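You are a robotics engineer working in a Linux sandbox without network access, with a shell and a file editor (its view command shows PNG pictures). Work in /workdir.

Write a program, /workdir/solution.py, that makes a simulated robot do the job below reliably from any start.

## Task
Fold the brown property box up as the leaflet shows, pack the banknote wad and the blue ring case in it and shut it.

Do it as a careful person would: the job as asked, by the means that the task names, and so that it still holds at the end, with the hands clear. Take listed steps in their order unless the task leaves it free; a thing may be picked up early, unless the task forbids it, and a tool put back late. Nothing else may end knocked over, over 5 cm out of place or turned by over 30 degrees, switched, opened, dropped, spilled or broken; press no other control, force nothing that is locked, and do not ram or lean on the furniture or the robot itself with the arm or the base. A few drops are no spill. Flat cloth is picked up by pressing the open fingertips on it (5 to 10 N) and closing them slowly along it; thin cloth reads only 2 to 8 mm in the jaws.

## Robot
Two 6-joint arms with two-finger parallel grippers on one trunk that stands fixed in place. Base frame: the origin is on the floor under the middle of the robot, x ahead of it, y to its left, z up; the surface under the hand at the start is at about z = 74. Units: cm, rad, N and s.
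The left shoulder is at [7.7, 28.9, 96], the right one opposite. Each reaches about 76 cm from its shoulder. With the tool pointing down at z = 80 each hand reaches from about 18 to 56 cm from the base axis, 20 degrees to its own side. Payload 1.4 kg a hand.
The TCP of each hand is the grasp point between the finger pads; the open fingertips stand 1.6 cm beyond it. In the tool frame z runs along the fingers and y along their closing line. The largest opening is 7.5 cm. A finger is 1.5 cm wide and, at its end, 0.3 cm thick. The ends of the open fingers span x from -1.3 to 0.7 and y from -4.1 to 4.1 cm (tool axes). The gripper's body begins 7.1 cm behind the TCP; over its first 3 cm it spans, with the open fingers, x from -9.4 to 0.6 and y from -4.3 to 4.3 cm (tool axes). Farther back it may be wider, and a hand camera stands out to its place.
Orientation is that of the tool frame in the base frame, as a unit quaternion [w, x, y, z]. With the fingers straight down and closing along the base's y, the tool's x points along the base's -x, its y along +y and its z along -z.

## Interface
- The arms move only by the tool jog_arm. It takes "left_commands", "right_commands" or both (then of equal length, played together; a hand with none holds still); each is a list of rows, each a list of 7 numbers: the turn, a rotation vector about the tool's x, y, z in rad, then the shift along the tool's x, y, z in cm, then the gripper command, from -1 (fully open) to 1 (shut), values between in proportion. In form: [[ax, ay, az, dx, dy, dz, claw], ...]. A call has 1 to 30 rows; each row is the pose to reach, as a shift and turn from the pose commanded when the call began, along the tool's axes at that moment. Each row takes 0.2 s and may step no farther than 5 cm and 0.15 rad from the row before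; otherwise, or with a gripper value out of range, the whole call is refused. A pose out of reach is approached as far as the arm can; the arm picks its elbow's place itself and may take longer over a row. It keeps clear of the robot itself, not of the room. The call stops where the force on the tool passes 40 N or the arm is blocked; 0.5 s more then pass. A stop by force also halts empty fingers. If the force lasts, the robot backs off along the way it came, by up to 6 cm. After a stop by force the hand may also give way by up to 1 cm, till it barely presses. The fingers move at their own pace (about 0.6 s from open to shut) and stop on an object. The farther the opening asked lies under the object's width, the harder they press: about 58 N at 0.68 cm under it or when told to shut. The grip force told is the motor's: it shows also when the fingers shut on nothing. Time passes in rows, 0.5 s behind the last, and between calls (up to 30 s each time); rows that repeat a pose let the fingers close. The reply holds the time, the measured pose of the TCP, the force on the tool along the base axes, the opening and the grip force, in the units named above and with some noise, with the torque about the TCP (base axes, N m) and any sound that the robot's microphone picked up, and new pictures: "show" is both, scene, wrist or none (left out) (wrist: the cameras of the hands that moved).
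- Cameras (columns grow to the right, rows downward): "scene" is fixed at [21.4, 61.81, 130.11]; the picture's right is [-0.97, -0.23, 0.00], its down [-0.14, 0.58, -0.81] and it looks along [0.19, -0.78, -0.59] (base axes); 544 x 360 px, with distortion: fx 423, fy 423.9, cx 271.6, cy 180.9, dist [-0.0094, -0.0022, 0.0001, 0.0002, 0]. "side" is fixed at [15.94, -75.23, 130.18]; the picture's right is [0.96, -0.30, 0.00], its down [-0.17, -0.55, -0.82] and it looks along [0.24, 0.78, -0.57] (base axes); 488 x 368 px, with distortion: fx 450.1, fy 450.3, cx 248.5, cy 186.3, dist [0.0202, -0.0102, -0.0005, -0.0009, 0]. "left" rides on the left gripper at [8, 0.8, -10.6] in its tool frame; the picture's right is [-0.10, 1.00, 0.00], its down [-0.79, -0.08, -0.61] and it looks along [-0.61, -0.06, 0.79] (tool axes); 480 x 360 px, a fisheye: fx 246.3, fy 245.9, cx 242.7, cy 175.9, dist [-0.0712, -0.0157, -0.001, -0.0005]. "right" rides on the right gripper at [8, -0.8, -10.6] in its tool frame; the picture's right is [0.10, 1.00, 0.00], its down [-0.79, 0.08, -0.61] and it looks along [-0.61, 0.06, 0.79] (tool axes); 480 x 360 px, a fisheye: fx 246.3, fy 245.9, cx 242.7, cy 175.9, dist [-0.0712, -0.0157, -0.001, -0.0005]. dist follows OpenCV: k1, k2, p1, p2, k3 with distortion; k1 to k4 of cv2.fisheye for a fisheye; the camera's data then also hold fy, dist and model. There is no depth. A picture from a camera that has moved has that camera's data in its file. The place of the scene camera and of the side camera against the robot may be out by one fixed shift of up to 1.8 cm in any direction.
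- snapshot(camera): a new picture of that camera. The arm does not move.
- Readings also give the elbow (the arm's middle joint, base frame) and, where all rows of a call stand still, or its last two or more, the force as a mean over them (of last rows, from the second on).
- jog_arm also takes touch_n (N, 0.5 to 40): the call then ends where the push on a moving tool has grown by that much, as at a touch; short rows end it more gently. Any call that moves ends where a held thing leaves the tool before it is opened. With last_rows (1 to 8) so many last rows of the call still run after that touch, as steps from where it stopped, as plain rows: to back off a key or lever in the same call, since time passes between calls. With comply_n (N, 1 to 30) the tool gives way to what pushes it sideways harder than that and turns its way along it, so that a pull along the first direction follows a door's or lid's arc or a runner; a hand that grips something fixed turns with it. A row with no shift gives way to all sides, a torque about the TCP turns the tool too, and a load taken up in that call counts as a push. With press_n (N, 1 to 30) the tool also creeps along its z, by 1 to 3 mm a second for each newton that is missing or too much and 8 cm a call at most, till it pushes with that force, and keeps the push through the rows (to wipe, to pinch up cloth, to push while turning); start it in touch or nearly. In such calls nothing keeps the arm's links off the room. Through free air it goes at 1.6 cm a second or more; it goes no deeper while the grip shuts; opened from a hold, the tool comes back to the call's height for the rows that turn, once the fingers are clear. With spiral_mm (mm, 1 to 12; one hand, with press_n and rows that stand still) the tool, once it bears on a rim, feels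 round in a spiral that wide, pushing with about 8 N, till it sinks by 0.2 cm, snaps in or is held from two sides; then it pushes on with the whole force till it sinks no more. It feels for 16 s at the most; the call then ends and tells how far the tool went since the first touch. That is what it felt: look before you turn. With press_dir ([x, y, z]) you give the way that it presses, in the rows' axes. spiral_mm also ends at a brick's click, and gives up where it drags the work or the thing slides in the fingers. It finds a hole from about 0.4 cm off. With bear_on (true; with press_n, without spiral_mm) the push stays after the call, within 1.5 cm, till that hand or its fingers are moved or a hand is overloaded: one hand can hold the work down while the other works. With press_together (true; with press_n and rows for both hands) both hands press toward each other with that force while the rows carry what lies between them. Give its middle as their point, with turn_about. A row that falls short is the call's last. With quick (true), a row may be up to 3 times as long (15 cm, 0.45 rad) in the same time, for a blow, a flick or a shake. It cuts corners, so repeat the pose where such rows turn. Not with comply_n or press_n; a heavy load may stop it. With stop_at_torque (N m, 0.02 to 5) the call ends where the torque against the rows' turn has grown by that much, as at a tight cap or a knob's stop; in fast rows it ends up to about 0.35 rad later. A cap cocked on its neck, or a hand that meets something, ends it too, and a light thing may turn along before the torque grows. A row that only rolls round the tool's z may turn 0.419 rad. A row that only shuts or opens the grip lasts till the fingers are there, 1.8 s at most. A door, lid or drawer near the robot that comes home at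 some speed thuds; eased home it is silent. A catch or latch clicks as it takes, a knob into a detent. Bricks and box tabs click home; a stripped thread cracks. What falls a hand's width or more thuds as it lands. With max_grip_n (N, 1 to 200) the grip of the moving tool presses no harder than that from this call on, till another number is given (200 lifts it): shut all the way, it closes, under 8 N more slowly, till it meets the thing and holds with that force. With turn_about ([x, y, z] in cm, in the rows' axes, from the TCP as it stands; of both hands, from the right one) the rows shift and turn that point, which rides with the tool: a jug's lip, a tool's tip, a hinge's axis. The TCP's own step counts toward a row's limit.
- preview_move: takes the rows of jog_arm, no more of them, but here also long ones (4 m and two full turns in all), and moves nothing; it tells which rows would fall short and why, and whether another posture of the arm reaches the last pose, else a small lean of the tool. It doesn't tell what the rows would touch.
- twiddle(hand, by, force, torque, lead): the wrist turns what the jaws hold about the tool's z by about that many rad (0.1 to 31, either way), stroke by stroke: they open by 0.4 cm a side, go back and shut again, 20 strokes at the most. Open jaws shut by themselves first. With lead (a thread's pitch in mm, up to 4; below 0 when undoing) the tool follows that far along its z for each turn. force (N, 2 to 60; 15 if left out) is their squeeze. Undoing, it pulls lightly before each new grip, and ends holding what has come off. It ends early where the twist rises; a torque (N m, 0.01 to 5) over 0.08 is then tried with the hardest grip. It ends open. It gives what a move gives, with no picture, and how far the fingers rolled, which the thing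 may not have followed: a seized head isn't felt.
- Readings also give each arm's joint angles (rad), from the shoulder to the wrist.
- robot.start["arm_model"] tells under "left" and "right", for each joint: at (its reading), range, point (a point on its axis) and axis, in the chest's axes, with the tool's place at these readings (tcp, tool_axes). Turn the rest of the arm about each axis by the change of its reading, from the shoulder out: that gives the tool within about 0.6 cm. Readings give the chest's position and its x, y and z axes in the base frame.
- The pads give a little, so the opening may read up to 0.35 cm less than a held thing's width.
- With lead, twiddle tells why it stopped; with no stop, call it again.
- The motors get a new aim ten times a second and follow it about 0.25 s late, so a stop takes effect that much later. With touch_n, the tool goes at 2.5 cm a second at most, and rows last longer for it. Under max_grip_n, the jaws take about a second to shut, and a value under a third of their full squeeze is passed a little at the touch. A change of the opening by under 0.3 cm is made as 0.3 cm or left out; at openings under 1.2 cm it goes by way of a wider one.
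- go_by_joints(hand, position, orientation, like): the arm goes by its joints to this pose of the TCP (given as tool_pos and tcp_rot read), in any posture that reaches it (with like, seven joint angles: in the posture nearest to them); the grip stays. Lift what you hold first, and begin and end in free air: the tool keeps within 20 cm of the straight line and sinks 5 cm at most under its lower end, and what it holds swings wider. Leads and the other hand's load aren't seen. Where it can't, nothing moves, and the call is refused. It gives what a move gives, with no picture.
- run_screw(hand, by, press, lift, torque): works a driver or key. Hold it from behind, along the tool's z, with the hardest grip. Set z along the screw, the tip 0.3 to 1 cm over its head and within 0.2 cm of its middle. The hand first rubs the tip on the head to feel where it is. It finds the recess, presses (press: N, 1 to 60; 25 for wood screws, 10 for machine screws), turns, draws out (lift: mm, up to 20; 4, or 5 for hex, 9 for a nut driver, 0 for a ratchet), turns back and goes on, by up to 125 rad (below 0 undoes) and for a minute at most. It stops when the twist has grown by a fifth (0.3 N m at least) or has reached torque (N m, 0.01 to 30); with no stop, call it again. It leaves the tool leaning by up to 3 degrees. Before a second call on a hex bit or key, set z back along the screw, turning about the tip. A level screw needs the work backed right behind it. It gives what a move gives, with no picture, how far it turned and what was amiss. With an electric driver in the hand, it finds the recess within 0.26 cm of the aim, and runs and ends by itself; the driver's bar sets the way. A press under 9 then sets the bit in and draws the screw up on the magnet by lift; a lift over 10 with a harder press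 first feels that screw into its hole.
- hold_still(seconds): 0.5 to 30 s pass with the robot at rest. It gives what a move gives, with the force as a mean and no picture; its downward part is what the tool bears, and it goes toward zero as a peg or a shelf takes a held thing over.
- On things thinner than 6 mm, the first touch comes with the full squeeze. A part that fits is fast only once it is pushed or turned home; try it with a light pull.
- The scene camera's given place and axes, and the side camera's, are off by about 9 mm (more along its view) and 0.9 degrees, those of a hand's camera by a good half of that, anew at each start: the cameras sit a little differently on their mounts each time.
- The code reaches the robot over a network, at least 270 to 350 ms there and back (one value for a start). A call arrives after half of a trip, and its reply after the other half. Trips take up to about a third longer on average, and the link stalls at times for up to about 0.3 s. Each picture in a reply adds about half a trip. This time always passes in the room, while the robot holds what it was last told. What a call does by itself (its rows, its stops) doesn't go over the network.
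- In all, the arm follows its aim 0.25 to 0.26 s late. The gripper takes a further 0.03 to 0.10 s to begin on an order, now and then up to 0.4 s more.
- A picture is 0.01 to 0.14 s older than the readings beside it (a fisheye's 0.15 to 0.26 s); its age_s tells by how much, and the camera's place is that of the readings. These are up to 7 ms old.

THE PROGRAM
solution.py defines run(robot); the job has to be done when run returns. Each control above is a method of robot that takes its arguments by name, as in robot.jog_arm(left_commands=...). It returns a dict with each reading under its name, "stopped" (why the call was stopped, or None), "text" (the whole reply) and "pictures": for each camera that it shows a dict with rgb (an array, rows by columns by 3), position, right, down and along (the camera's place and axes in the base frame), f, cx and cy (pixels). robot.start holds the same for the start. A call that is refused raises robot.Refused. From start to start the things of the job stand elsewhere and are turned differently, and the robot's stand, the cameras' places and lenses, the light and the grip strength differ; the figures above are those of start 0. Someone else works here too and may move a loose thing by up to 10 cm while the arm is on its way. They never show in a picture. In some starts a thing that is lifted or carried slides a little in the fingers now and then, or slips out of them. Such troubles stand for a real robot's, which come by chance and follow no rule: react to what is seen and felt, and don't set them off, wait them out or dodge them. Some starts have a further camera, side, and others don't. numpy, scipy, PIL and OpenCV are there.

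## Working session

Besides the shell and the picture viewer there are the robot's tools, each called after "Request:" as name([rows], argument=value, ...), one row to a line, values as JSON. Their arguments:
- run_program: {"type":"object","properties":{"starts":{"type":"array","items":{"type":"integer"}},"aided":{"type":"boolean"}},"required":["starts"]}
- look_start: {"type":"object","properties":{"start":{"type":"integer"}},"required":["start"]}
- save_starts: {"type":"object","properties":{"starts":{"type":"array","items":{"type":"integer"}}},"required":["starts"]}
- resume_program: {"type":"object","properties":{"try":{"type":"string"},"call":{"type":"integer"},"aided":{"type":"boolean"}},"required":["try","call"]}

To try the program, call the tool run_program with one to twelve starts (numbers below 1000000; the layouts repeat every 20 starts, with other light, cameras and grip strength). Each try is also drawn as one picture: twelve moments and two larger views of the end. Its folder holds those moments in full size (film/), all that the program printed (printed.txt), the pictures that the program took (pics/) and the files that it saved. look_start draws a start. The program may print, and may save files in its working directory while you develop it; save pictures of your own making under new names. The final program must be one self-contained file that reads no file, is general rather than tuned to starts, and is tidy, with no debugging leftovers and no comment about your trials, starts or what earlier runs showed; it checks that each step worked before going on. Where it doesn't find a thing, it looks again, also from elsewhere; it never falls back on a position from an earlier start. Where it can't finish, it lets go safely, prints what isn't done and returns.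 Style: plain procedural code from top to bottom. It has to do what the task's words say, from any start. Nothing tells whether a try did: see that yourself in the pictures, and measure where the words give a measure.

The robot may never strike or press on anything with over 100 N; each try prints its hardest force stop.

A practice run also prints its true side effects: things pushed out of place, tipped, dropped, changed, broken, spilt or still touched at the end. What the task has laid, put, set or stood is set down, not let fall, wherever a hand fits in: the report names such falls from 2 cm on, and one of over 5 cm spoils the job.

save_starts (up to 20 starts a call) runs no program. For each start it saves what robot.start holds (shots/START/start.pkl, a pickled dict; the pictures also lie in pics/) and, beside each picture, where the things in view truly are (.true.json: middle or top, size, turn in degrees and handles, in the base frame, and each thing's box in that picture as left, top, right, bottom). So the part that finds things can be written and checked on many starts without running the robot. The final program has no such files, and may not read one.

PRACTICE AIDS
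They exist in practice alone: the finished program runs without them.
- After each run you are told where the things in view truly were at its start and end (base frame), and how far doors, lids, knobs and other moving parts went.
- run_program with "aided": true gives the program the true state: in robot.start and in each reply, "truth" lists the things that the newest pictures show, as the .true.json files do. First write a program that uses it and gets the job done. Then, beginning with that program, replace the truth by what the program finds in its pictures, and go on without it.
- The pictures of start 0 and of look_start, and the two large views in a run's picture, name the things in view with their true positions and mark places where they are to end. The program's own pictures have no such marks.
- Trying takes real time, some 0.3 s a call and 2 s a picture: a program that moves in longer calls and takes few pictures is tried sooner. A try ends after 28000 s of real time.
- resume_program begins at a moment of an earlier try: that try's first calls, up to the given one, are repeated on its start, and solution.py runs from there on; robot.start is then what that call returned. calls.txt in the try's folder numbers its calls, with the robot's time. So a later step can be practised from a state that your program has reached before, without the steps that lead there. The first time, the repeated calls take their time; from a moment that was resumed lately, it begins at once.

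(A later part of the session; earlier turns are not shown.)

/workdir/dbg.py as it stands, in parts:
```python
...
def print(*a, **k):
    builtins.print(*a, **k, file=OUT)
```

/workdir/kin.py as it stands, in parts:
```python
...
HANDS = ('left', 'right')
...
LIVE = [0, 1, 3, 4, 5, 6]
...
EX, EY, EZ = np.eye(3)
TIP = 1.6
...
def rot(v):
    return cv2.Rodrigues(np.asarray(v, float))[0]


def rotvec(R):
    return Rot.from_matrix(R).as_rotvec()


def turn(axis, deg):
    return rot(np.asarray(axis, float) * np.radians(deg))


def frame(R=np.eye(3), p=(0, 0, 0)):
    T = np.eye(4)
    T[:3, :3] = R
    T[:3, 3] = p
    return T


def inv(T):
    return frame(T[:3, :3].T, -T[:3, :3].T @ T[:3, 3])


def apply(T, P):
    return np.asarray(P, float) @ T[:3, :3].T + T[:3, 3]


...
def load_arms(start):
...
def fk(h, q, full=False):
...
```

View /workdir/v/a.png

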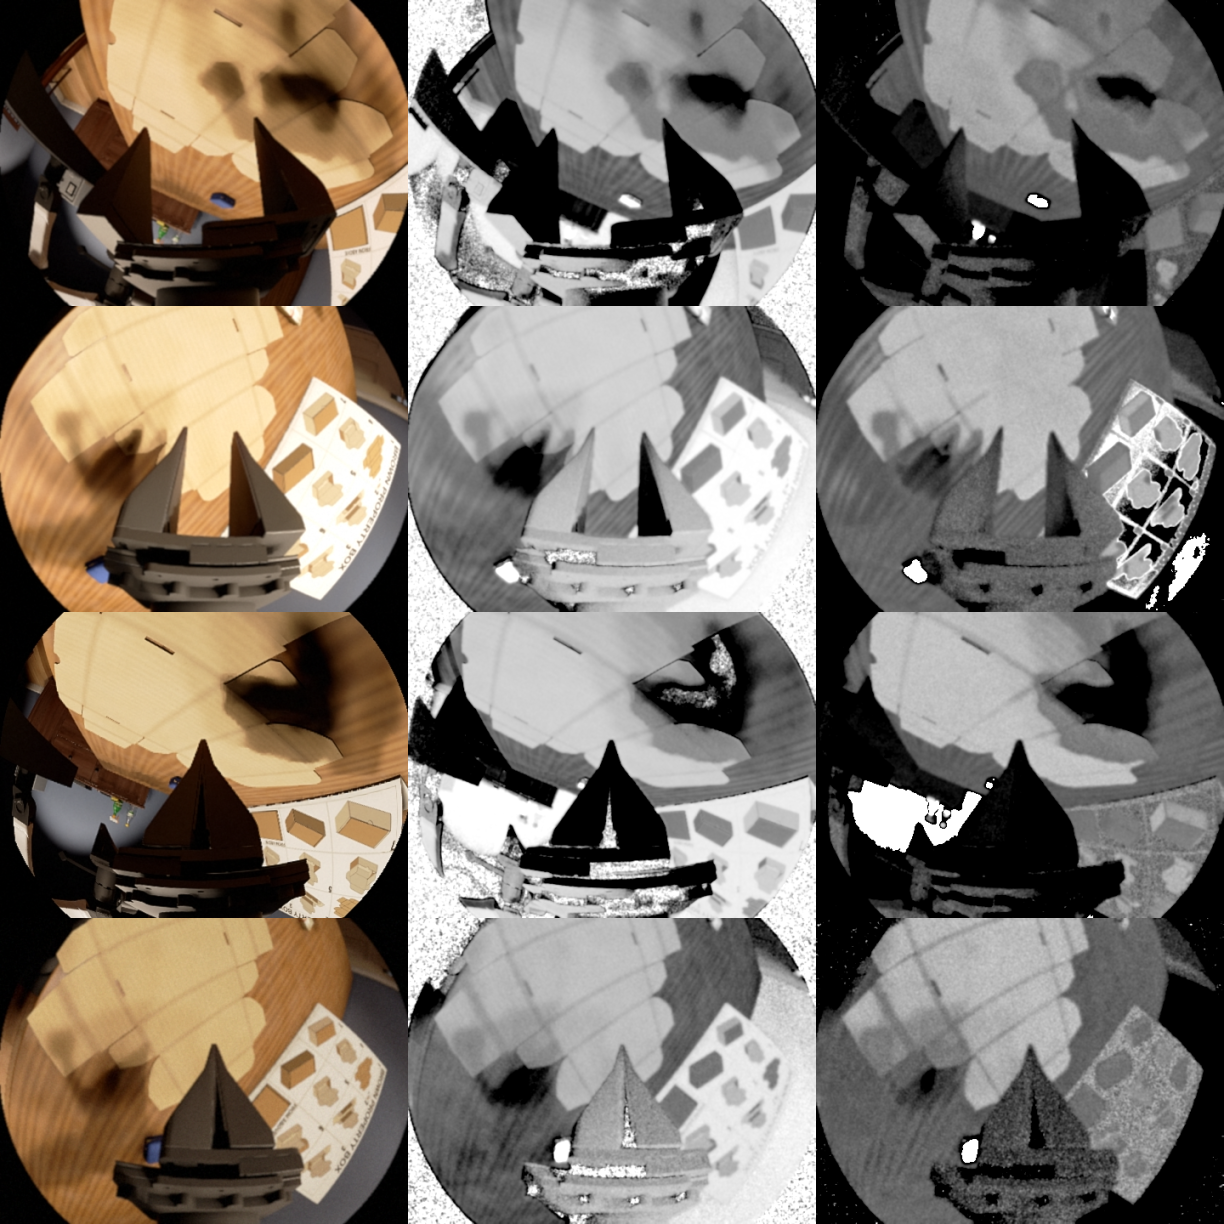

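```bash
cd /workdir && cat > t2.py <<'E'
import pickle,json,glob,sys
from kin import *
from scipy.ndimage import map_coordinates
from scipy.optimize import least_squares
np.set_printoptions(precision=2,suppress=True,linewidth=200)
load_arms(pickle.load(open('shots/0/start.pkl','rb')))
def proj(c,T,P):
    x,y,z=apply(inv(T),P).T
    k=c['dist'];r=np.hypot(x,y)+1e-12;t=np.arctan2(r,z);t2=t*t
    d=t*(1+t2*(k[0]+t2*(k[1]+t2*(k[2]+t2*k[3]))))
    d=np.where(t<1.25,d,9)
    return np.stack([c['f']*d*x/r+c['cx'],c['fy']*d*y/r+c['cy']],-1)
HALF=[(-8.8,0),(-9.1,.7),(-9.8,1.0),(-9.8,10.35),(-7.96,12.75),(-4.86,12.75),(-4.86,13.58),(-4.3,14.05),(-4.3,18.75),(4.3,18.75),(4.3,14.05),(4.86,13.58),(4.86,12.75),(7.96,12.75),(9.8,10.35),(9.8,8.35),(10.06,7.8),(10.86,9.8),(12.36,11.2),(14.06,12.1),(17.36,12.1),(18.96,7.8),(19.33,7.8),(19.33,7.3),(22.5,7.3),(23.8,6),(23.8,0)]
def samples(HALF,d=0.4):
    P=np.array(HALF+[(u,-v) for u,v in HALF[-2::-1]]);A=[];N=[]
    for a,b in zip(P,P[1:]):
        L=np.linalg.norm(b-a);n=int(L/d)
        if L<1:continue
        for s in np.linspace(.3/L,1-.3/L,n): A.append([*(a+s*(b-a)),0.15]);N.append([-(b-a)[1]/L,(b-a)[0]/L,0])
    return np.array(A),np.array(N)
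def feat(im):
    g=cv2.GaussianBlur(im.astype(np.float32),(0,0),0.7)
    hue=(g[...,1]-g[...,0])/(np.abs(g[...,2]-g[...,0])+3)
    ok=(g[...,2]-g[...,0]>35)&(g[...,2]-g[...,0]>0.22*g[...,2])
    return hue,cv2.erode(ok.astype(np.uint8),np.ones((5,5),np.uint8))
def fit(c,T,im,A,N):
    hue,ok=feat(im)
    for R in (30,20,12,6,4,3):
        p=proj(c,T,A);n=proj(c,T,A+0.01*np.cross(N,EZ))-p;n=np.stack([n[:,1],-n[:,0]],1);n/=np.linalg.norm(n,axis=1)[:,None]+1e-12
        n*=np.sign(((proj(c,T,A+0.01*N)-p)*n).sum(1))[:,None]
        s=np.arange(-R-2,R+2.1,.5);q=p[:,None]+s[None,:,None]*n[:,None]
        v=map_coordinates(hue,[q[...,1],q[...,0]],order=1);m=map_coordinates(ok,[q[...,1],q[...,0]],order=0)
        g=(v[:,:-4]-v[:,4:])*m[:,2:-2];k=g[:,1:-1].argmax(1)+1;i=np.arange(len(k))
        good=(g[i,k]>0.03)&(g[i,k-1]>0)&(g[i,k+1]>0)&(v[i,k+4]>.25)
        d=s[2:-2][k]+.25*np.clip((g[i,k+1]-g[i,k-1])/(2*g[i,k]-g[i,k-1]-g[i,k+1]+1e-9),-1,1)
        e=(p+d[:,None]*n)[good];nn=n[good];AA=A[good]
        f=lambda x:((proj(c,T@frame(rot(x[:3]/20),x[3:]),AA)-e)*nn).sum(1)
        r=least_squares(f,np.zeros(6),loss='cauchy',f_scale=R/5);T=T@frame(rot(r.x[:3]/20),r.x[3:])
    return T,good,r.fun,e,nn
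def load(run):
    L=pickle.load(open(run+'/log.pkl','rb'));fs=sorted(f for f in glob.glob(run+'/pics/*.png') if '000_' not in f)
    out=[]
    idx=[i for i,l in enumerate(L) if l.get('pics')]
    for i,f in zip(idx,fs):
        l=L[i];c=json.load(open(f[:-3]+'json'));h=l['pics'][0]
        T=frame(Rot.from_matrix(np.array([c['right'],c['down'],c['along']]).T).as_matrix(),c['position'])
        out.append(dict(f=f,c=c,T=T,h=h,l=l,q=np.array(l[h+'_joint angles'])[LIVE],qp=np.array(L[i-1][h+'_joint angles'])[LIVE]))
    b=[t for t in L[1]['truth'] if t['name']=='brown property box'][0]
    return out,frame(turn(EZ,b['yaw']+90),[*b['centre'][:2],74])
if __name__=='__main__':
    A,N=samples(HALF);res={}
    uu,vv=np.meshgrid(np.arange(-11,25,.03),np.arange(20,-1,-.03));st=[]
    for s in (1,13,6):
        D,B=load(f'runs/004_start{s}')
        for d in D:
            im=cv2.imread(d['f']);T0=inv(B)@d['T'];T,good,r,e,nn=fit(d['c'],T0,im,A,N);E=inv(T0)@T
            d.update(fit=T,n=good.sum(),rms=np.median(np.abs(r)))
            if s==6: print(d['f'][-13:],good.sum(),round(d['rms'],2),np.degrees(rotvec(E[:3,:3])),E[:3,3])
            if s!=1 and d['rms']<.8 and good.sum()>120 and len(st)<60:
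                for sg in (1,-1):
                    p=proj(d['c'],T,np.c_[uu.ravel(),sg*vv.ravel(),uu.ravel()*0+.15]).reshape(*uu.shape,2).astype(np.float32)
                    hue,ok=feat(im);o=cv2.remap(im,p,None,cv2.INTER_LINEAR).astype(np.float32)
                    w=cv2.remap(ok*(im[...,2]>130).astype(np.float32),p,None,cv2.INTER_LINEAR)/(((uu-T[0,3])**2+(sg*vv-T[1,3])**2+T[2,3]**2)/400)**3
                    st=[st[0]+o*w[...,None],st[1]+w] if st else [o*w[...,None],w]
        res[s]=(D,B)
    pickle.dump(res,open('v/fit.pkl','wb'))
    o=(st[0]/(st[1][...,None]+1e-9)).astype(np.uint8);cv2.imwrite('v/ortho.png',o)
    for u,v in HALF: cv2.circle(o,(int((u+11)/.03),int((20-v)/.03)),2,(255,0,0),-1)
    cv2.imwrite('v/a.png',o)
E
python3 t2.py
```

```text
/002_left.png 175 0.36 [-0.76 -0.26  3.38] [ 0.24  0.31 -0.23]
/006_left.png 171 0.45 [ 1.57 -1.81  3.61] [1.7  0.63 0.39]
/011_left.png 202 0.28 [ 0.05 -1.57  4.39] [ 0.63 -0.04  0.25]
/015_left.png 214 0.42 [-1.69 -1.07  3.56] [ 0.12 -0.44 -0.38]
/017_left.png 210 0.43 [-1.76 -0.83  3.48] [ 0.08 -0.35 -0.4 ]
/018_left.png 238 0.49 [-1.67 -1.06  3.5 ] [ 0.19 -0.4  -0.25]
/019_left.png 242 0.35 [ 1.1  -1.44  3.87] [1.03 0.52 0.22]
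/023_left.png 174 0.47 [-2.35 -1.95  3.26] [ 0.44 -0.86  0.45]
/027_left.png 185 0.36 [ 0.57 -1.06  4.33] [0.97 0.18 0.45]
/031_left.png 160 0.35 [ 1.38 -1.54  3.69] [1.3  0.47 0.42]
/033_left.png 157 0.37 [ 1.39 -1.42  3.9 ] [1.19 0.49 0.44]
/034_left.png 160 0.36 [ 1.52 -1.88  3.75] [1.57 0.53 0.4 ]
/035_left.png 208 0.53 [0.3  0.01 3.23] [0.65 0.5  0.2 ]
/039_left.png 204 0.38 [ 0.85 -1.87  4.7 ] [ 1.19 -0.06  0.52]
/043_left.png 120 0.39 [ 0.57 -0.65  3.31] [0.73 0.9  0.17]
/048_left.png 253 0.41 [ 0.12 -1.08  4.35] [0.44 0.37 0.2 ]
/049_left.png 240 0.36 [-0.18 -1.05  4.19] [ 0.69  0.26 -0.03]
/051_left.png 264 0.35 [-0.01 -0.94  4.2 ] [0.37 0.33 0.19]
/052_left.png 212 0.37 [ 0.27 -1.29  4.03] [0.78 0.45 0.19]
/056_left.png 153 0.42 [-1.67 -2.08  3.92] [ 0.84 -0.88  0.35]
062_right.png 213 0.57 [-1.95  1.04 -0.91] [-0.65 -0.43  0.37]
066_right.png 132 0.47 [-0.73  1.51  0.54] [-0.83 -0.42  0.14]
070_right.png 184 0.65 [-0.95  3.21 -0.76] [-1.6  -0.45  0.33]
074_right.png 158 0.58 [-1.33  1.94 -1.64] [-0.81 -0.69  0.34]
075_right.png 148 0.55 [-0.99  1.72 -1.63] [-0.68 -0.49  0.36]
076_right.png 174 0.71 [-1.2   1.95 -1.12] [-0.96 -0.31  0.37]
077_right.png 198 0.57 [-1.4   0.67 -1.32] [-0.57 -0.35  0.56]
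081_right.png 161 0.42 [-0.24  0.87 -2.  ] [-0.57 -0.04  0.44]
085_right.png 224 0.62 [ 0.08  0.03 -0.98] [-0.44  0.41  0.35]
089_right.png 185 0.54 [-1.55  0.52 -1.1 ] [ 0.06 -0.62  0.08]
090_right.png 186 0.54 [-1.54  1.21 -0.75] [-0.35 -0.74  0.1 ]
091_right.png 192 0.61 [-1.5   0.97 -0.35] [-0.37 -0.53  0.22]
093_right.png 176 0.47 [-0.38  1.31 -1.94] [-0.66 -0.07  0.46]
096_right.png 223 0.46 [-1.04  0.83 -1.2 ] [-0.55 -0.17  0.28]
100_right.png 147 0.52 [-0.18 -0.07 -0.97] [-0.24  0.22  0.36]
104_right.png 191 0.57 [-1.01  1.09 -1.41] [-0.37 -0.17 -0.2 ]
105_right.png 193 0.51 [-1.25  1.08 -1.26] [-0.38 -0.29 -0.18]
106_right.png 192 0.57 [-1.11  1.43 -1.23] [-0.6  -0.21 -0.19]
108_right.png 148 0.51 [-1.81  0.22 -1.07] [-0.31 -0.23  0.6 ]
111_right.png 160 0.46 [-1.61  0.1  -1.15] [-0.51 -0.24  0.69]
```

View /workdir/v/a.png

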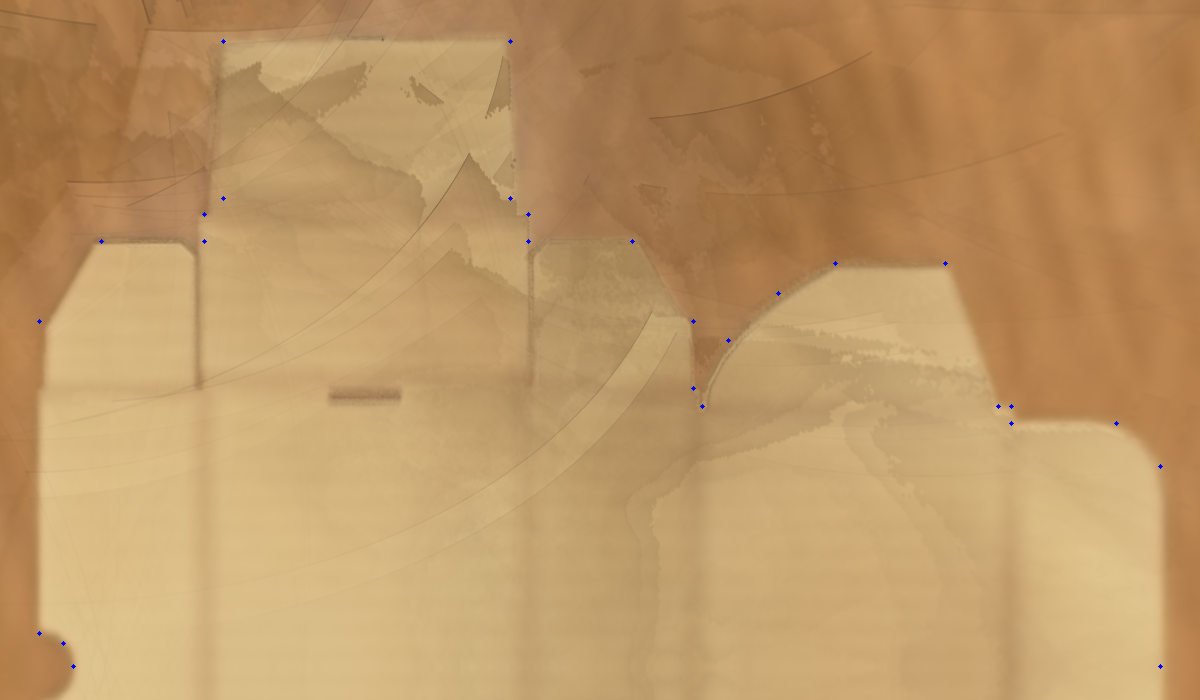

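```bash
cd /workdir && cat > t3.py <<'E'
from t2 import *
res=pickle.load(open('v/fit.pkl','rb'))
HALF=[(-8.8,0),(-9.1,.7),(-9.86,1.0),(-9.86,8.35),(-9.7,8.35),(-9.7,10.2),(-8.1,12.8),(-5.5,12.8),(-4.9,12.8),(-4.9,13.58),(-4.6,13.6),(-4.37,18.85),(-1,18.85),(-1,18.851),(1,18.851),(1,18.85),(4.37,18.85),(4.6,13.6),(4.9,13.58),(4.9,12.8),(5.5,12.8),(8.1,12.8),(9.7,10.2),(9.7,8.8),(10.15,8.5),(10.86,9.8),(12.36,11.2),(14.06,12.1),(17.36,12.1),(18.96,7.8),(19.33,7.8),(19.33,7.35),(22.2,7.35),(22.9,7.15),(23.6,6.5),(23.85,5.7),(23.85,0)]
A,N=samples(HALF)
acc=[[] for _ in A]
for s in (1,13,6):
    D,B=res[s]
    for d in D:
        im=cv2.imread(d['f']);T,good,r,e,nn=fit(d['c'],d['fit'],im,A,N)
        d.update(fit=T,n=good.sum(),rms=np.median(np.abs(r)),obs=(A[good],e,nn))
        sc=((proj(d['c'],T,A[good]+.01*N[good])-proj(d['c'],T,A[good]))*nn).sum(1)/.01
        for i,x,k in zip(np.nonzero(good)[0],r,sc):
            if k>6 and d['rms']<.8: acc[i].append(-x/k)
n=len(A)
for i in range(0,n//2,3):
    a=acc[i]+acc[n-1-i]
    print(A[i,:2],len(a),round(np.median(a),2) if a else None,end=' | ')
pickle.dump(res,open('v/fit2.pkl','wb'))
print()
for s in res: print(s,np.array([d['rms'] for d in res[s][0]]))
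E
python3 t3.py
```

```text
[-9.86  1.3 ] 82 -0.01 | [-9.86  2.49] 82 -0.0 | [-9.86  3.68] 76 0.01 | [-9.86  4.87] 65 -0.0 | [-9.86  6.06] 49 -0.01 | [-9.86  7.26] 42 -0.01 | [-9.7   8.65] 41 -0.01 | [-9.7  9.9] 35 -0.11 | [-9.11 11.15] 23 -0.04 | [-8.47 12.2 ] 21 0.02 | [-7.4 12.8] 44 -0.01 | [-6.2 12.8] 50 0.0 | [-4.57 14.29] 67 0.04 | [-4.52 15.45] 67 0.02 | [-4.47 16.61] 52 -0.01 | [-4.42 17.78] 39 -0.02 | [-4.07 18.85] 29 0.0 | [-2.88 18.85] 34 0.01 | [-1.7  18.85] 40 0.01 | [-0.35 18.85] 44 0.14 | [ 0.7  18.85] 45 0.14 | [ 2.09 18.85] 51 0.02 | [ 3.28 18.85] 55 0.03 | [ 4.38 18.55] 95 -0.06 | [ 4.43 17.39] 108 -0.03 | [ 4.48 16.23] 119 -0.01 | [ 4.54 15.06] 124 0.0 | [ 4.59 13.9 ] 119 0.03 | [ 6.6 12.8] 81 0.03 | [ 7.8 12.8] 82 0.01 | [ 8.69 11.85] 95 -0.03 | [ 9.33 10.8 ] 96 -0.04 | [9.7 9.5] 141 -0.07 | [10.5   9.15] 155 -0.03 | [11.34 10.25] 112 -0.09 | [12.14 11.  ] 101 -0.16 | [13.4  11.75] 83 -0.12 | [14.75 12.1 ] 78 -0.08 | [15.9 12.1] 71 -0.09 | [17.06 12.1 ] 71 -0.11 | [17.74 11.07] 50 -0.02 | [18.16  9.95] 51 -0.03 | [18.58  8.83] 47 -0.03 | [19.63  7.35] 82 0.01 | [20.77  7.35] 77 0.02 | [21.9   7.35] 72 -0.05 | [23.85  4.62] 21 0.01 | [23.85  3.44] 24 0.01 | [23.85  2.26] 26 0.01 | [23.85  1.08] 28 0.01 | 
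1 [0.3  0.26 0.28 0.3  0.25 0.28 0.27 0.32 0.29 0.26 0.29 0.24 0.36 0.36 0.3  0.38 0.38 0.32 0.29 0.34 0.38 0.33 0.3  0.45 0.47 0.36 0.28 0.26 0.35 0.3  0.31 0.3  0.25 0.36 0.26 0.29 0.33 0.29 0.31
 0.32]
13 [0.48 0.21 0.22 0.24 0.28 0.26 0.28 0.29 0.28 0.22 0.19 0.22 0.27 0.18 0.16 0.24 0.21 0.24 0.2  0.26 0.36 0.27 0.35 0.34 0.34 0.38 0.29 0.23 0.36 0.31 0.34 0.31 0.23 0.21 0.24 0.31 0.31 0.31 0.23
 0.33]
6 [0.25 0.28 0.22 0.3  0.33 0.4  0.28 0.32 0.31 0.23 0.3  0.31 0.36 0.29 0.26 0.29 0.3  0.22 0.26 0.34 0.42 0.41 0.46 0.42 0.5  0.48 0.48 0.35 0.48 0.4  0.4  0.46 0.34 0.31 0.36 0.4  0.31 0.45 0.39
 0.32]
```

```bash
cd /workdir && cat > t4.py <<'E'
from t2 import *
res=pickle.load(open('v/fit2.pkl','rb'))
def gravity(h,q):
    T,J,P=fk(h,q,True)
    ms=[(1,1.5,(P[1]+P[2])/2),(2,1.0,(P[2]+P[3])/2),(3,.45,P[4]),(4,.4,P[5]),(5,.7,apply(T,[-2.5,0,-9]))]
    t=np.zeros(6)
    for j in range(6):
        for k,m,c in ms:
            if k>=j: t[j]+=J[3:,j]@np.cross(c-P[j],[0,0,-9.8*m])/100
    return t
for s in res:
    D,B=res[s]
    for h in HANDS:
        DD=[d for d in D if d['h']==h]
        M=inv(fk(h,DD[0]['q']))@DD[0]['T']
        for d in DD: d['g']=gravity(h,d['q']);d['s']=np.sign(d['q']-d['qp'])
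        tipc=apply(inv(M),[0,0,TIP])
        for name,w in (('off',(0,0,0)),('off+flex',(1,0,0)),('+gsign',(1,1,0)),('+dir',(1,1,1))):
            def model(x,d):
                return inv(B@frame(rot([0,0,x[0]/30]),[x[1],x[2],x[3]]))@fk(h,d['q']+(x[4:10]+w[0]*x[16:22]*d['g']+w[1]*x[22:28]*np.tanh(d['g']/.05)+w[2]*x[28:34]*d['s'])/57.3)@M@frame(rot(x[10:13]/57.3),x[13:16])
            def f(x):
                r=[]
                for d in DD:
                    T=model(x,d);r+=[(apply(T,tipc)-apply(d['fit'],tipc))/.1,np.degrees(rotvec(T[:3,:3].T@d['fit'][:3,:3]))/.3]
                return np.r_[np.concatenate(r),x[:4]/[.3,.1,.1,.02],x[4:10]/3,x[10:16]/.5,x[16:]/1]
            r=least_squares(f,np.zeros(34),loss='soft_l1');e=r.fun[:6*len(DD)].reshape(-1,6)
            print(s,h,name,'tip',e[:,:3].std(0)*.1,'rot',e[:,3:].std(0)*.3)
            if name in('+dir',): print('    box',r.x[:4],'off',r.x[4:10],'cam',r.x[10:16],'\n    flex',r.x[16:22],'gs',r.x[22:28],'dir',r.x[28:34])
print(np.array([d['g'] for d in DD]).T)
E
python3 t4.py
```

```text
1 left off tip [0.29 0.19 0.13] rot [0.29 0.51 0.39]
1 left off+flex tip [0.28 0.19 0.13] rot [0.24 0.51 0.37]
1 left +gsign tip [0.28 0.19 0.13] rot [0.26 0.5  0.37]
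1 left +dir tip [0.27 0.16 0.13] rot [0.26 0.49 0.36]
    box [-0.1   0.41 -0.04  0.  ] off [-0.26 -0.4  -0.89 -0.46  0.55  3.67] cam [ 0.16  0.4   0.1   0.3   0.32 -0.08] 
    flex [ 0.    0.04  0.17  0.22  0.42 -0.  ] gs [-0.   -0.04 -0.1   0.16  0.04 -0.02] dir [-0.11 -0.06 -0.04 -0.05 -0.08 -0.07]
1 right off tip [0.09 0.1  0.1 ] rot [0.32 0.3  0.22]
1 right off+flex tip [0.09 0.09 0.08] rot [0.33 0.29 0.2 ]
1 right +gsign tip [0.09 0.09 0.08] rot [0.33 0.28 0.19]
1 right +dir tip [0.07 0.08 0.08] rot [0.33 0.29 0.19]
    box [-0.19 -0.05 -0.08  0.  ] off [ 0.04 -0.4   0.38  0.61  0.93 -1.59] cam [ 0.14  0.26  0.2  -0.24 -0.01  0.7 ] 
    flex [ 0.    0.05 -0.12  0.76  0.19  0.07] gs [-0.   -0.04  0.04 -0.01 -0.04  0.18] dir [-0.11  0.05  0.03  0.02 -0.07 -0.  ]
13 left off tip [0.08 0.14 0.07] rot [0.2  0.27 0.16]
13 left off+flex tip [0.07 0.13 0.06] rot [0.12 0.25 0.18]
13 left +gsign tip [0.07 0.11 0.06] rot [0.12 0.27 0.18]
13 left +dir tip [0.06 0.1  0.06] rot [0.09 0.27 0.15]
    box [ 0.81 -0.97  0.05  0.  ] off [-1.38  0.61 -0.93  3.46 -0.14 -1.27] cam [ 0.36 -0.3  -0.25  0.27 -0.07  0.58] 
    flex [ 0.   -0.02  0.24  0.36 -0.29 -0.09] gs [-0.    0.07 -0.1  -0.16  0.22 -0.05] dir [-0.19 -0.03  0.02 -0.04 -0.1  -0.03]
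13 right off tip [0.11 0.11 0.08] rot [0.32 0.32 0.23]
13 right off+flex tip [0.1  0.09 0.06] rot [0.25 0.36 0.24]
13 right +gsign tip [0.1  0.1  0.06] rot [0.2  0.35 0.23]
13 right +dir tip [0.06 0.08 0.06] rot [0.18 0.33 0.19]
    box [ 0.59  0.02 -0.01 -0.  ] off [ 1.22 -0.62  0.12 -1.95  2.66 -2.27] cam [-0.23  0.51  0.14  0.33 -0.07 -0.16] 
    flex [0.   0.04 0.13 0.08 0.19 0.06] gs [-0.   -0.07  0.01  0.17 -0.01 -0.16] dir [-0.17 -0.01  0.03 -0.01  0.04 -0.04]
6 left off tip [0.12 0.11 0.08] rot [0.15 0.21 0.18]
6 left off+flex tip [0.11 0.1  0.06] rot [0.14 0.24 0.17]
6 left +gsign tip [0.1  0.1  0.06] rot [0.14 0.22 0.15]
6 left +dir tip [0.09 0.09 0.05] rot [0.14 0.21 0.13]
    box [-0.54  0.22 -0.02  0.  ] off [ 1.26 -0.55 -0.67 -2.21  1.15 -3.01] cam [ 0.06  0.03  0.02  0.36  0.17 -0.26] 
    flex [-0.    0.07  0.23  0.09 -0.12  0.01] gs [-0.   -0.06 -0.07  0.13  0.06  0.06] dir [-0.09  0.05 -0.   -0.11 -0.03 -0.01]
6 right off tip [0.1  0.09 0.09] rot [0.33 0.3  0.25]
6 right off+flex tip [0.09 0.09 0.1 ] rot [0.29 0.31 0.26]
6 right +gsign tip [0.09 0.1  0.09] rot [0.24 0.26 0.27]
6 right +dir tip [0.05 0.09 0.09] rot [0.21 0.25 0.23]
    box [ 0.12  0.01 -0.01  0.  ] off [ 0.57 -0.06 -0.05 -1.64  0.78 -1.08] cam [-0.03  0.27  0.28 -0.47  0.06 -0.03] 
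    flex [ 0.   -0.    0.14 -0.36  0.13  0.04] gs [ 0.   -0.01 -0.01  0.24 -0.02  0.01] dir [-0.15  0.05  0.14  0.06 -0.05 -0.04]
[[ 0.    0.    0.    0.    0.    0.    0.    0.    0.    0.    0.    0.    0.    0.    0.    0.    0.    0.    0.    0.  ]
 [ 9.87  6.65  4.98 10.79 10.46 10.76  7.64  9.13  5.36  9.18  8.89  8.9   8.72  6.09 10.86  5.3   5.29  5.2   8.68  8.48]
 [ 4.31  4.71  4.78  4.65  4.5   4.73  4.2   5.11  4.4   4.94  4.87  4.83  4.54  4.9   4.63  4.77  4.75  4.76  3.91  4.05]
 [-0.24  0.27  0.95  0.19  0.21  0.21  0.21  0.6   0.3   0.14  0.12  0.09  0.92  0.99  0.05  1.07  1.06  1.03 -0.21 -0.14]
 [ 0.24 -0.1   0.34  0.46  0.46  0.47  0.25  0.35 -0.32  0.07  0.06  0.03  0.32 -0.08 -0.34  0.22  0.23  0.23  0.19  0.05]
 [-0.03 -0.01 -0.07 -0.02 -0.03 -0.03 -0.04 -0.06  0.06  0.    0.    0.01 -0.06 -0.01  0.07 -0.07 -0.07 -0.07 -0.03 -0.01]]
```

```bash
cd /workdir
python3 - <<'E'
import json,glob,numpy as np
for s in range(20):
    T={t['name']:t for f in glob.glob(f'shots/{s}/pics/*.true.json') for t in json.load(open(f))['things']}
    b=T['brown property box'];a=(b['yaw']+90+180)%360-180;c=np.array(b['centre'][:2]);r=np.radians(a);U=np.array([np.cos(r),np.sin(r)]);V=np.array([-U[1],U[0]])
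    w=np.array(T['banknote wad']['centre'][:2]);k=np.array(T['blue ring case']['centre'][:2])
    print(s,c,a,'edge x@y0 %.0f leaf x@y0 %.0f'%((c@U-15.5)/U[0],(c@U+27)/U[0]),'wad',w,np.round([(w-c)@U,(w-c)@V]),'case',k,np.round([(k-c)@U,(k-c)@V]),[n for n in T if 'box' not in n and n not in('banknote wad','blue ring case')])
E
```

```text
0 [30.4 -4.3] -6.0 edge x@y0 15 leaf x@y0 58 wad [39.2 22.2] [ 6. 27.] case [ 37.3 -38.3] [ 10. -33.] []
1 [38.3  1.5] -17.0 edge x@y0 22 leaf x@y0 66 wad [44.1 24.2] [-1. 23.] case [ 49.2 -31.3] [ 20. -28.] []
2 [ 42.1 -11.2] -25.0 edge x@y0 30 leaf x@y0 77 wad [58.1 13.2] [ 4. 29.] case [ 55.9 -44.2] [ 26. -24.] []
3 [ 27.3 -19.1] -11.0 edge x@y0 15 leaf x@y0 59 wad [36.7 18. ] [ 2. 38.] case [ 39.6 -41.8] [ 16. -20.] []
4 [ 36.6 -11.7] 37.0 edge x@y0 8 leaf x@y0 62 wad [47.5 13. ] [24. 13.] case [ 45.3 -44.3] [-13. -31.] []
5 [26.4  2.1] 39.0 edge x@y0 8 leaf x@y0 63 wad [33.9 26.9] [21. 15.] case [ 41.  -33.2] [-11. -37.] []
6 [31.5 -1.3] -26.0 edge x@y0 15 leaf x@y0 62 wad [45.6 31.3] [-2. 35.] case [ 44.6 -25.8] [ 23. -16.] []
7 [49.2  9.6] -22.0 edge x@y0 29 leaf x@y0 74 wad [53.9 34.6] [-5. 25.] case [ 56.7 -23.6] [ 19. -28.] []
8 [48.  -9.7] -5.0 edge x@y0 33 leaf x@y0 76 wad [48.6 21.7] [-2. 31.] case [ 55.2 -30.7] [  9. -20.] []
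9 [38.4 13.7] 1.0 edge x@y0 23 leaf x@y0 66 wad [43.9 34. ] [ 6. 20.] case [ 50.2 -18.7] [ 11. -33.] []
10 [40.6 -7.8] -18.0 edge x@y0 27 leaf x@y0 72 wad [50.8 20.9] [ 1. 30.] case [ 49.7 -38.1] [ 18. -26.] []
11 [ 37.8 -10.2] -1.0 edge x@y0 22 leaf x@y0 65 wad [52.8 23.2] [14. 34.] case [ 45.7 -34.1] [  8. -24.] []
12 [27.4 13.1] 6.0 edge x@y0 13 leaf x@y0 56 wad [36.2 35.5] [11. 21.] case [ 40.3 -24.3] [  9. -39.] []
13 [31.1 -2.1] -15.0 edge x@y0 16 leaf x@y0 60 wad [44.8 27.8] [ 5. 32.] case [ 43.9 -28.7] [ 19. -22.] []
14 [ 35.3 -14.9] -19.0 edge x@y0 24 leaf x@y0 69 wad [47.6 11.7] [ 3. 29.] case [ 43.6 -44.7] [ 18. -25.] []
15 [ 31.6 -12.9] 29.0 edge x@y0 7 leaf x@y0 55 wad [37.9 12.3] [18. 19.] case [ 36.9 -39.9] [ -8. -26.] []
16 [49.6 -8.9] 32.0 edge x@y0 26 leaf x@y0 76 wad [58.  23.6] [24. 23.] case [ 58.9 -32.4] [ -5. -25.] []
17 [ 41.9 -18. ] -22.0 edge x@y0 32 leaf x@y0 78 wad [52.8 17.3] [-3. 37.] case [ 55.4 -43.8] [ 22. -19.] []
18 [33.1 -3.2] 32.0 edge x@y0 13 leaf x@y0 63 wad [46.9 32.8] [31. 23.] case [ 42.  -26.6] [ -5. -25.] []
19 [33.8  8.6] -36.0 edge x@y0 8 leaf x@y0 61 wad [46.7 34.5] [-5. 29.] case [ 39.9 -29.4] [ 27. -27.] []
```

View /workdir/v/all_scene.png

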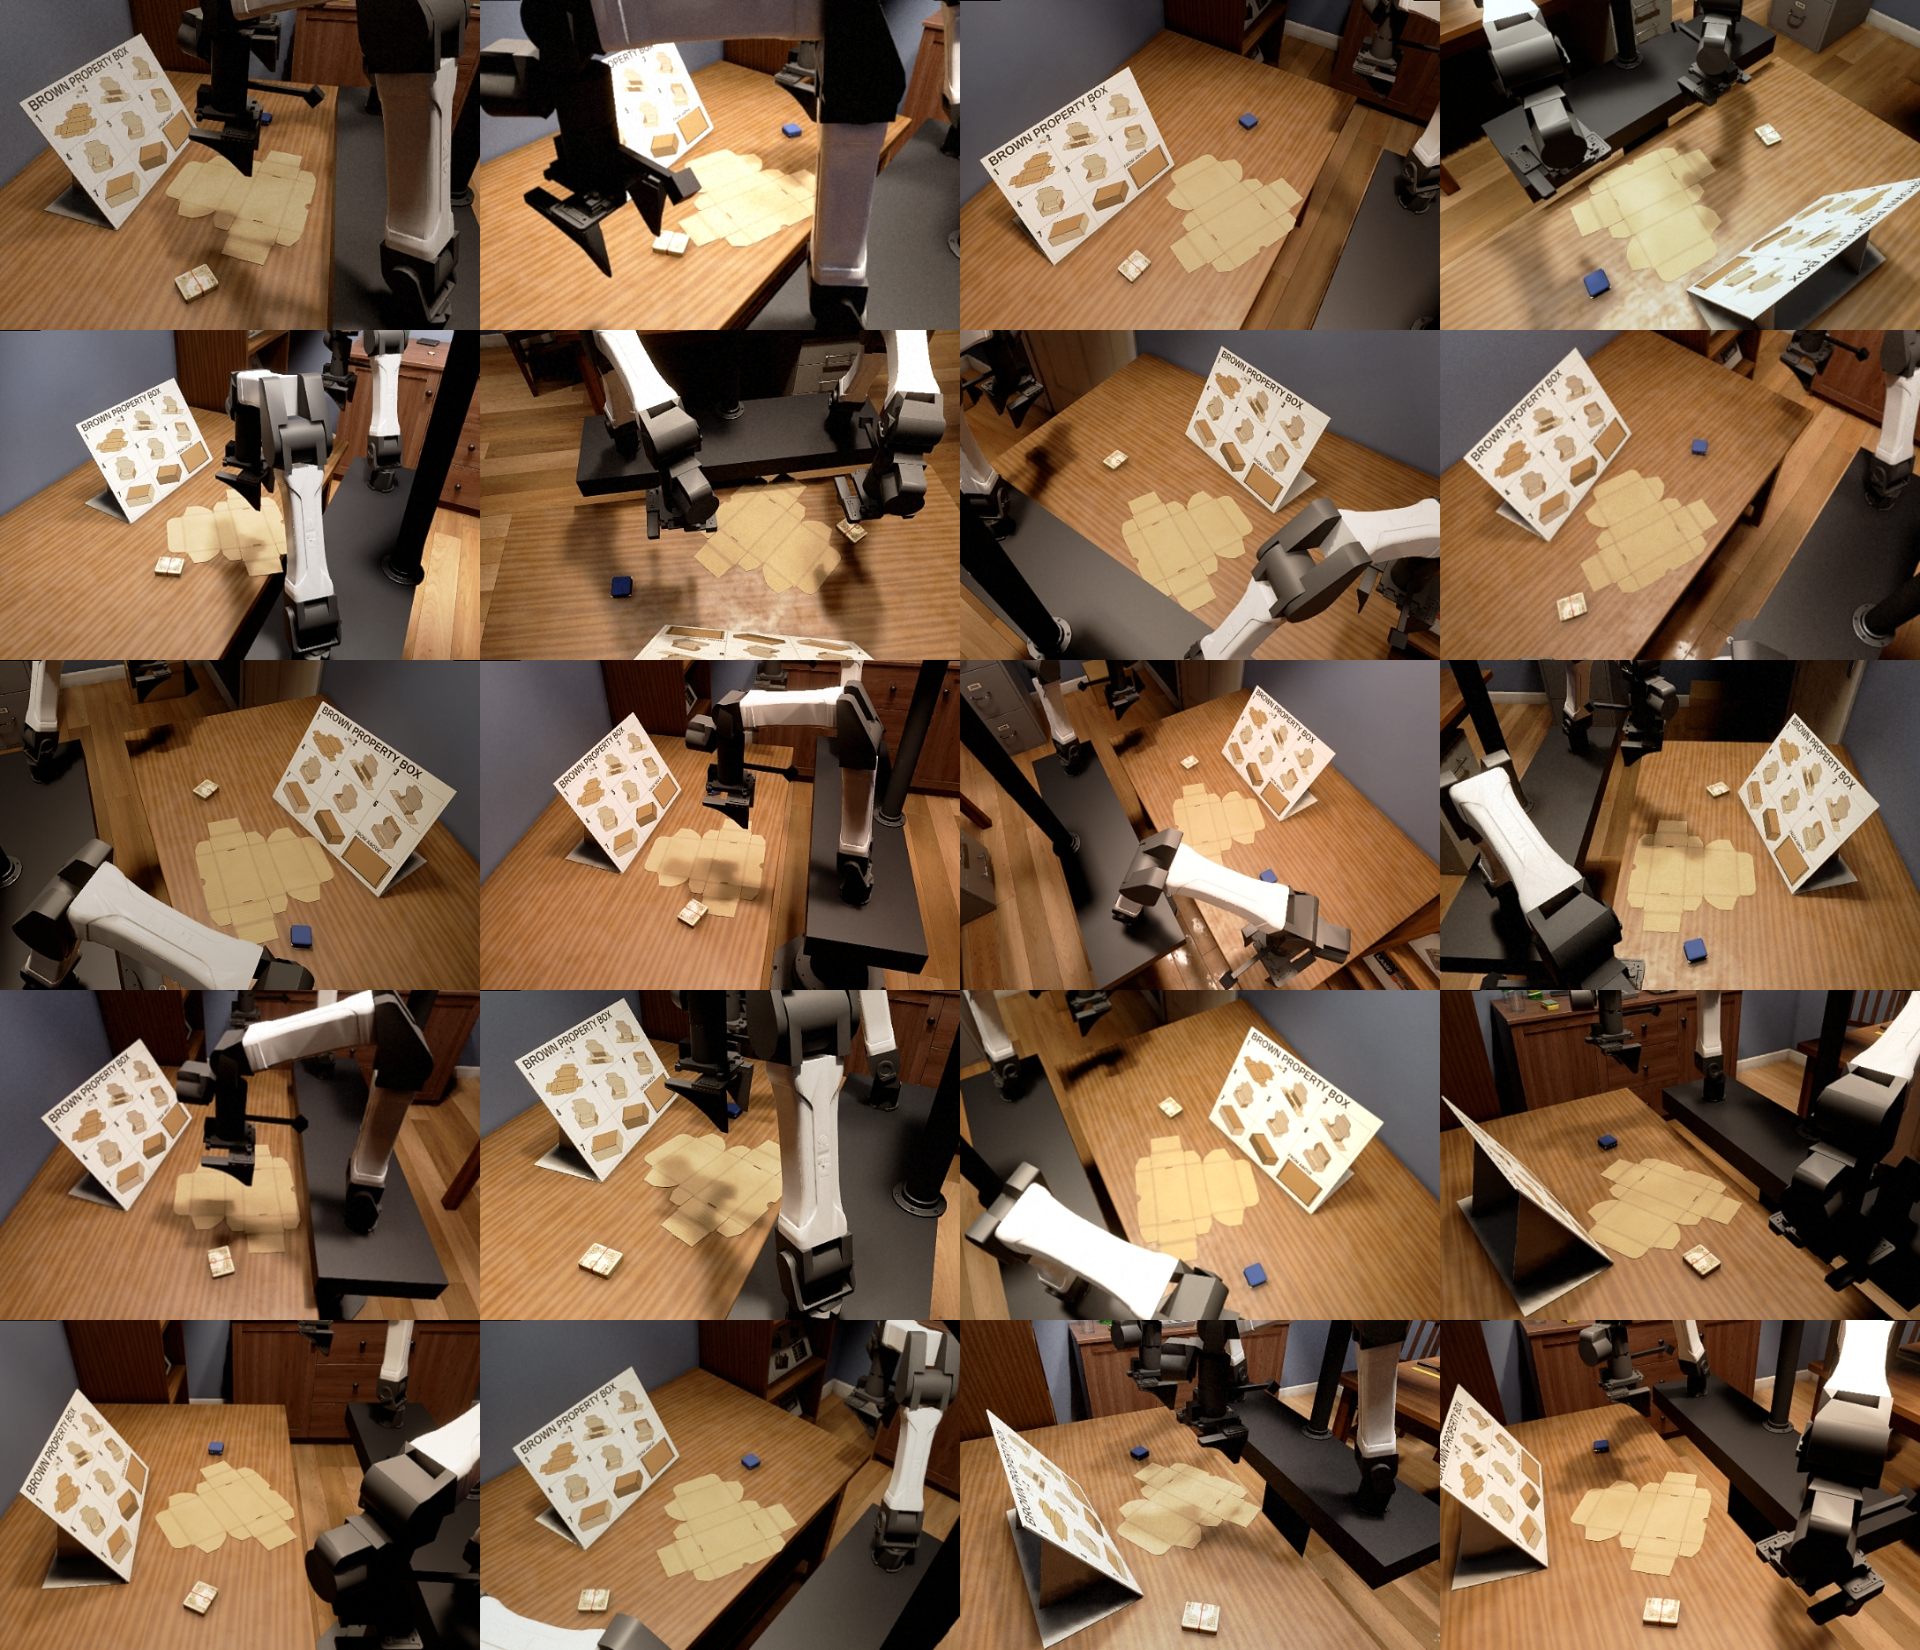

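```bash
cd /workdir && cat > t5.py <<'E'
from t2 import *
res=pickle.load(open('v/fit2.pkl','rb'))
rows=[]
for s in res:
    D,B=res[s]
    for h in HANDS:
        DD=[d for d in D if d['h']==h]
        M=inv(fk(h,DD[0]['q']))@DD[0]['T']
        for d in DD: d['s']=np.sign(d['q']-d['qp'])*[-.15,0,0,0,0,0]
        tipc=apply(inv(M),[0,0,TIP])
        def model(x,d): return inv(B@frame(rot([0,0,x[0]/30]),[x[1],x[2],x[3]]))@fk(h,d['q']+(x[4:10]+d['s'])/57.3)@M@frame(rot(x[10:13]/57.3),x[13:16])
        def f(x):
            r=[]
            for d in DD:
                T=model(x,d);r+=[(apply(T,tipc)-apply(d['fit'],tipc))/.1,np.degrees(rotvec(T[:3,:3].T@d['fit'][:3,:3]))/.3]
            return np.r_[np.concatenate(r),x[:4]/[.3,.1,.1,.02],x[4:10]/3,x[10:16]/.5]
        x=least_squares(f,np.zeros(16),loss='soft_l1').x
        Mc=M@frame(rot(x[10:13]/57.3),x[13:16]);print(s,h,x)
        yy,zz=np.meshgrid(np.arange(-7,7,.03),np.arange(3,-8,-.03))
        p=proj(DD[0]['c'],Mc,np.c_[yy.ravel()*0+.6,yy.ravel(),zz.ravel()]).reshape(*yy.shape,2).astype(np.float32)
        row=[]
        for g in (7.5,):
            im=np.max([cv2.imread(d['f']) for d in DD if abs(d['l'][h+'_finger_gap']-g)<.3],0)
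            o=cv2.remap(im,p,None,cv2.INTER_LINEAR)
            for z in (1.6,0,-2,-4,-6):
                for y in (0,3.75,-3.75,5,-5,6,-6): cv2.circle(o,(int((y+7)/.03),int((3-z)/.03)),1,(0,255,0),-1)
            row.append(o)
        rows.append(np.hstack(row))
cv2.imwrite('v/a.png',np.vstack([np.hstack(rows[0::2]),np.hstack(rows[1::2])]))
for s in range(20):
    st=pickle.load(open(f'shots/{s}/start.pkl','rb'));print(s,st['left_tool_pos'],st['right_tool_pos'],np.round(st['left_tcp_rot'],1),st['pictures']['left']['rgb'].shape,st['pictures']['left']['f'],st['pictures']['scene']['position'],st['pictures']['side']['position'])
E
python3 t5.py
```

```text
1 left [-0.1   0.42 -0.04  0.   -0.24  0.25 -0.11 -0.51  0.57  3.65  0.16  0.43  0.11  0.29  0.45 -0.21]
1 right [-0.2  -0.07 -0.13  0.   -0.01  0.18  0.07  0.54  0.84 -1.68  0.1   0.21  0.16 -0.23  0.1   0.54]
13 left [ 0.77 -1.21  0.05  0.   -1.26  0.32  0.85  3.05 -0.17 -1.25  0.5  -0.2  -0.18  0.26  0.03  0.46]
13 right [ 0.51  0.01 -0.05 -0.    1.22 -0.29  0.94 -2.01  2.56 -2.1  -0.39  0.37  0.1   0.3  -0.01 -0.21]
6 left [-0.6   0.28 -0.02 -0.    1.25  0.42  0.25 -2.33  1.15 -3.15  0.07 -0.01 -0.01  0.36  0.34 -0.33]
6 right [ 0.1   0.01 -0.01  0.    0.52 -0.01  0.56 -1.63  0.6  -1.1  -0.18  0.16  0.19 -0.48  0.06 -0.05]
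0 [31.8, 10.68, 95.16] [32.81, -21.84, 99.76] [0. 0. 1. 0.] (360, 480, 3) 246.3 [ 21.4   61.81 130.11] [ 15.94 -75.23 130.18]
1 [26.57, 45.92, 101.75] [31.47, -11.44, 95.22] [ 0. -0.  1.  0.] (360, 480, 3) 246.3 [ -1.86  66.3  136.19] [ 22.23 -97.57 154.09]
2 [29.84, 40.55, 95.18] [21.46, -51.25, 98.39] [-0. -0.  1.  0.] (360, 480, 3) 246.3 [ 20.14  45.11 167.23] [  8.88 -48.46 166.86]
3 [27.39, -0.74, 95.39] [28.0, -37.5, 100.55] [ 0.  0.  1. -0.] (360, 480, 3) 246.3 [ 71.33 -47.35 150.88] [ 25.77  56.54 134.78]
4 [27.4, 0.94, 95.43] [24.54, -59.49, 95.33] [ 0.  0.  1. -0.] (360, 480, 3) 246.3 [ -2.85  72.86 149.63] [ 89.07  31.56 132.4 ]
5 [37.44, 20.42, 95.3] [35.72, -16.61, 95.19] [0. 0. 1. 0.] (360, 480, 3) 246.3 [ 79.51 -15.29 156.81] [ 35.5   79.93 105.34]
6 [26.31, 46.63, 97.8] [32.86, -52.17, 95.3] [ 0. -0.  1.  0.] (360, 480, 3) 246.3 [-10.41 -40.02 162.59] [ 20.75  55.49 162.6 ]
7 [23.66, 49.28, 101.32] [35.79, -48.09, 95.21] [-0. -0.  1.  0.] (360, 480, 3) 246.3 [ 14.89  44.33 171.01] [ 41.39 -76.31 152.04]
8 [35.66, 47.82, 95.38] [29.11, -56.24, 95.4] [ 0. -0.  1.  0.] (360, 480, 3) 246.3 [ 27.43 -69.77 159.76] [  14.71 -106.99  225.25]
9 [32.26, 22.63, 99.13] [29.84, -40.59, 99.42] [-0.  0.  1. -0.] (360, 480, 3) 246.3 [ 21.49  98.91 157.76] [  9.34 -44.75 159.86]
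10 [28.88, 42.59, 94.97] [28.31, -56.83, 95.26] [-0. -0.  1.  0.] (360, 480, 3) 246.3 [ 12.56 -59.45 163.93] [  4.29  38.29 164.17]
11 [26.63, 5.87, 99.54] [28.01, -57.11, 95.42] [ 0.  0.  1. -0.] (360, 480, 3) 246.3 [ 42.56 -76.72 153.41] [ 16.64 -49.18 206.63]
12 [30.37, 25.34, 95.16] [30.12, -39.28, 95.02] [0. 0. 1. 0.] (360, 480, 3) 246.3 [ 29.29  72.27 143.44] [ 74.22 -37.78 158.21]
13 [26.51, 7.23, 99.38] [37.39, -20.39, 95.12] [ 0.  0.  1. -0.] (360, 480, 3) 246.3 [  3.16  61.44 135.56] [ -21.13 -165.65  203.04]
14 [30.67, 37.78, 94.85] [18.73, -52.8, 100.19] [-0. -0.  1.  0.] (360, 480, 3) 246.3 [ 19.99 -59.96 163.83] [ -4.27  28.6  164.06]
15 [30.76, 37.97, 94.99] [30.32, -35.58, 99.08] [-0. -0.  1.  0.] (360, 480, 3) 246.3 [ 71.57  61.63 137.82] [  17.7  -107.71  155.81]
16 [28.24, 43.65, 95.04] [24.36, -49.2, 101.21] [-0. -0.  1.  0.] (360, 480, 3) 246.3 [ 48.26  76.74 146.19] [   1.6  -135.31  188.76]
17 [30.69, 38.92, 95.2] [23.98, -60.27, 95.46] [ 0. -0.  1.  0.] (360, 480, 3) 246.3 [ -2.15  35.64 160.79] [ 12.72 -92.15 187.17]
18 [31.3, 11.34, 95.26] [34.8, -18.27, 95.16] [-0.  0.  1. -0.] (360, 480, 3) 246.3 [ 63.97  66.82 131.96] [ 31.89 -67.1  131.93]
19 [28.8, 56.61, 95.35] [32.11, -9.21, 95.19] [ 0. -0.  1.  0.] (360, 480, 3) 246.3 [ 65.95  80.91 138.76] [  6.18 -57.58 138.54]
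```

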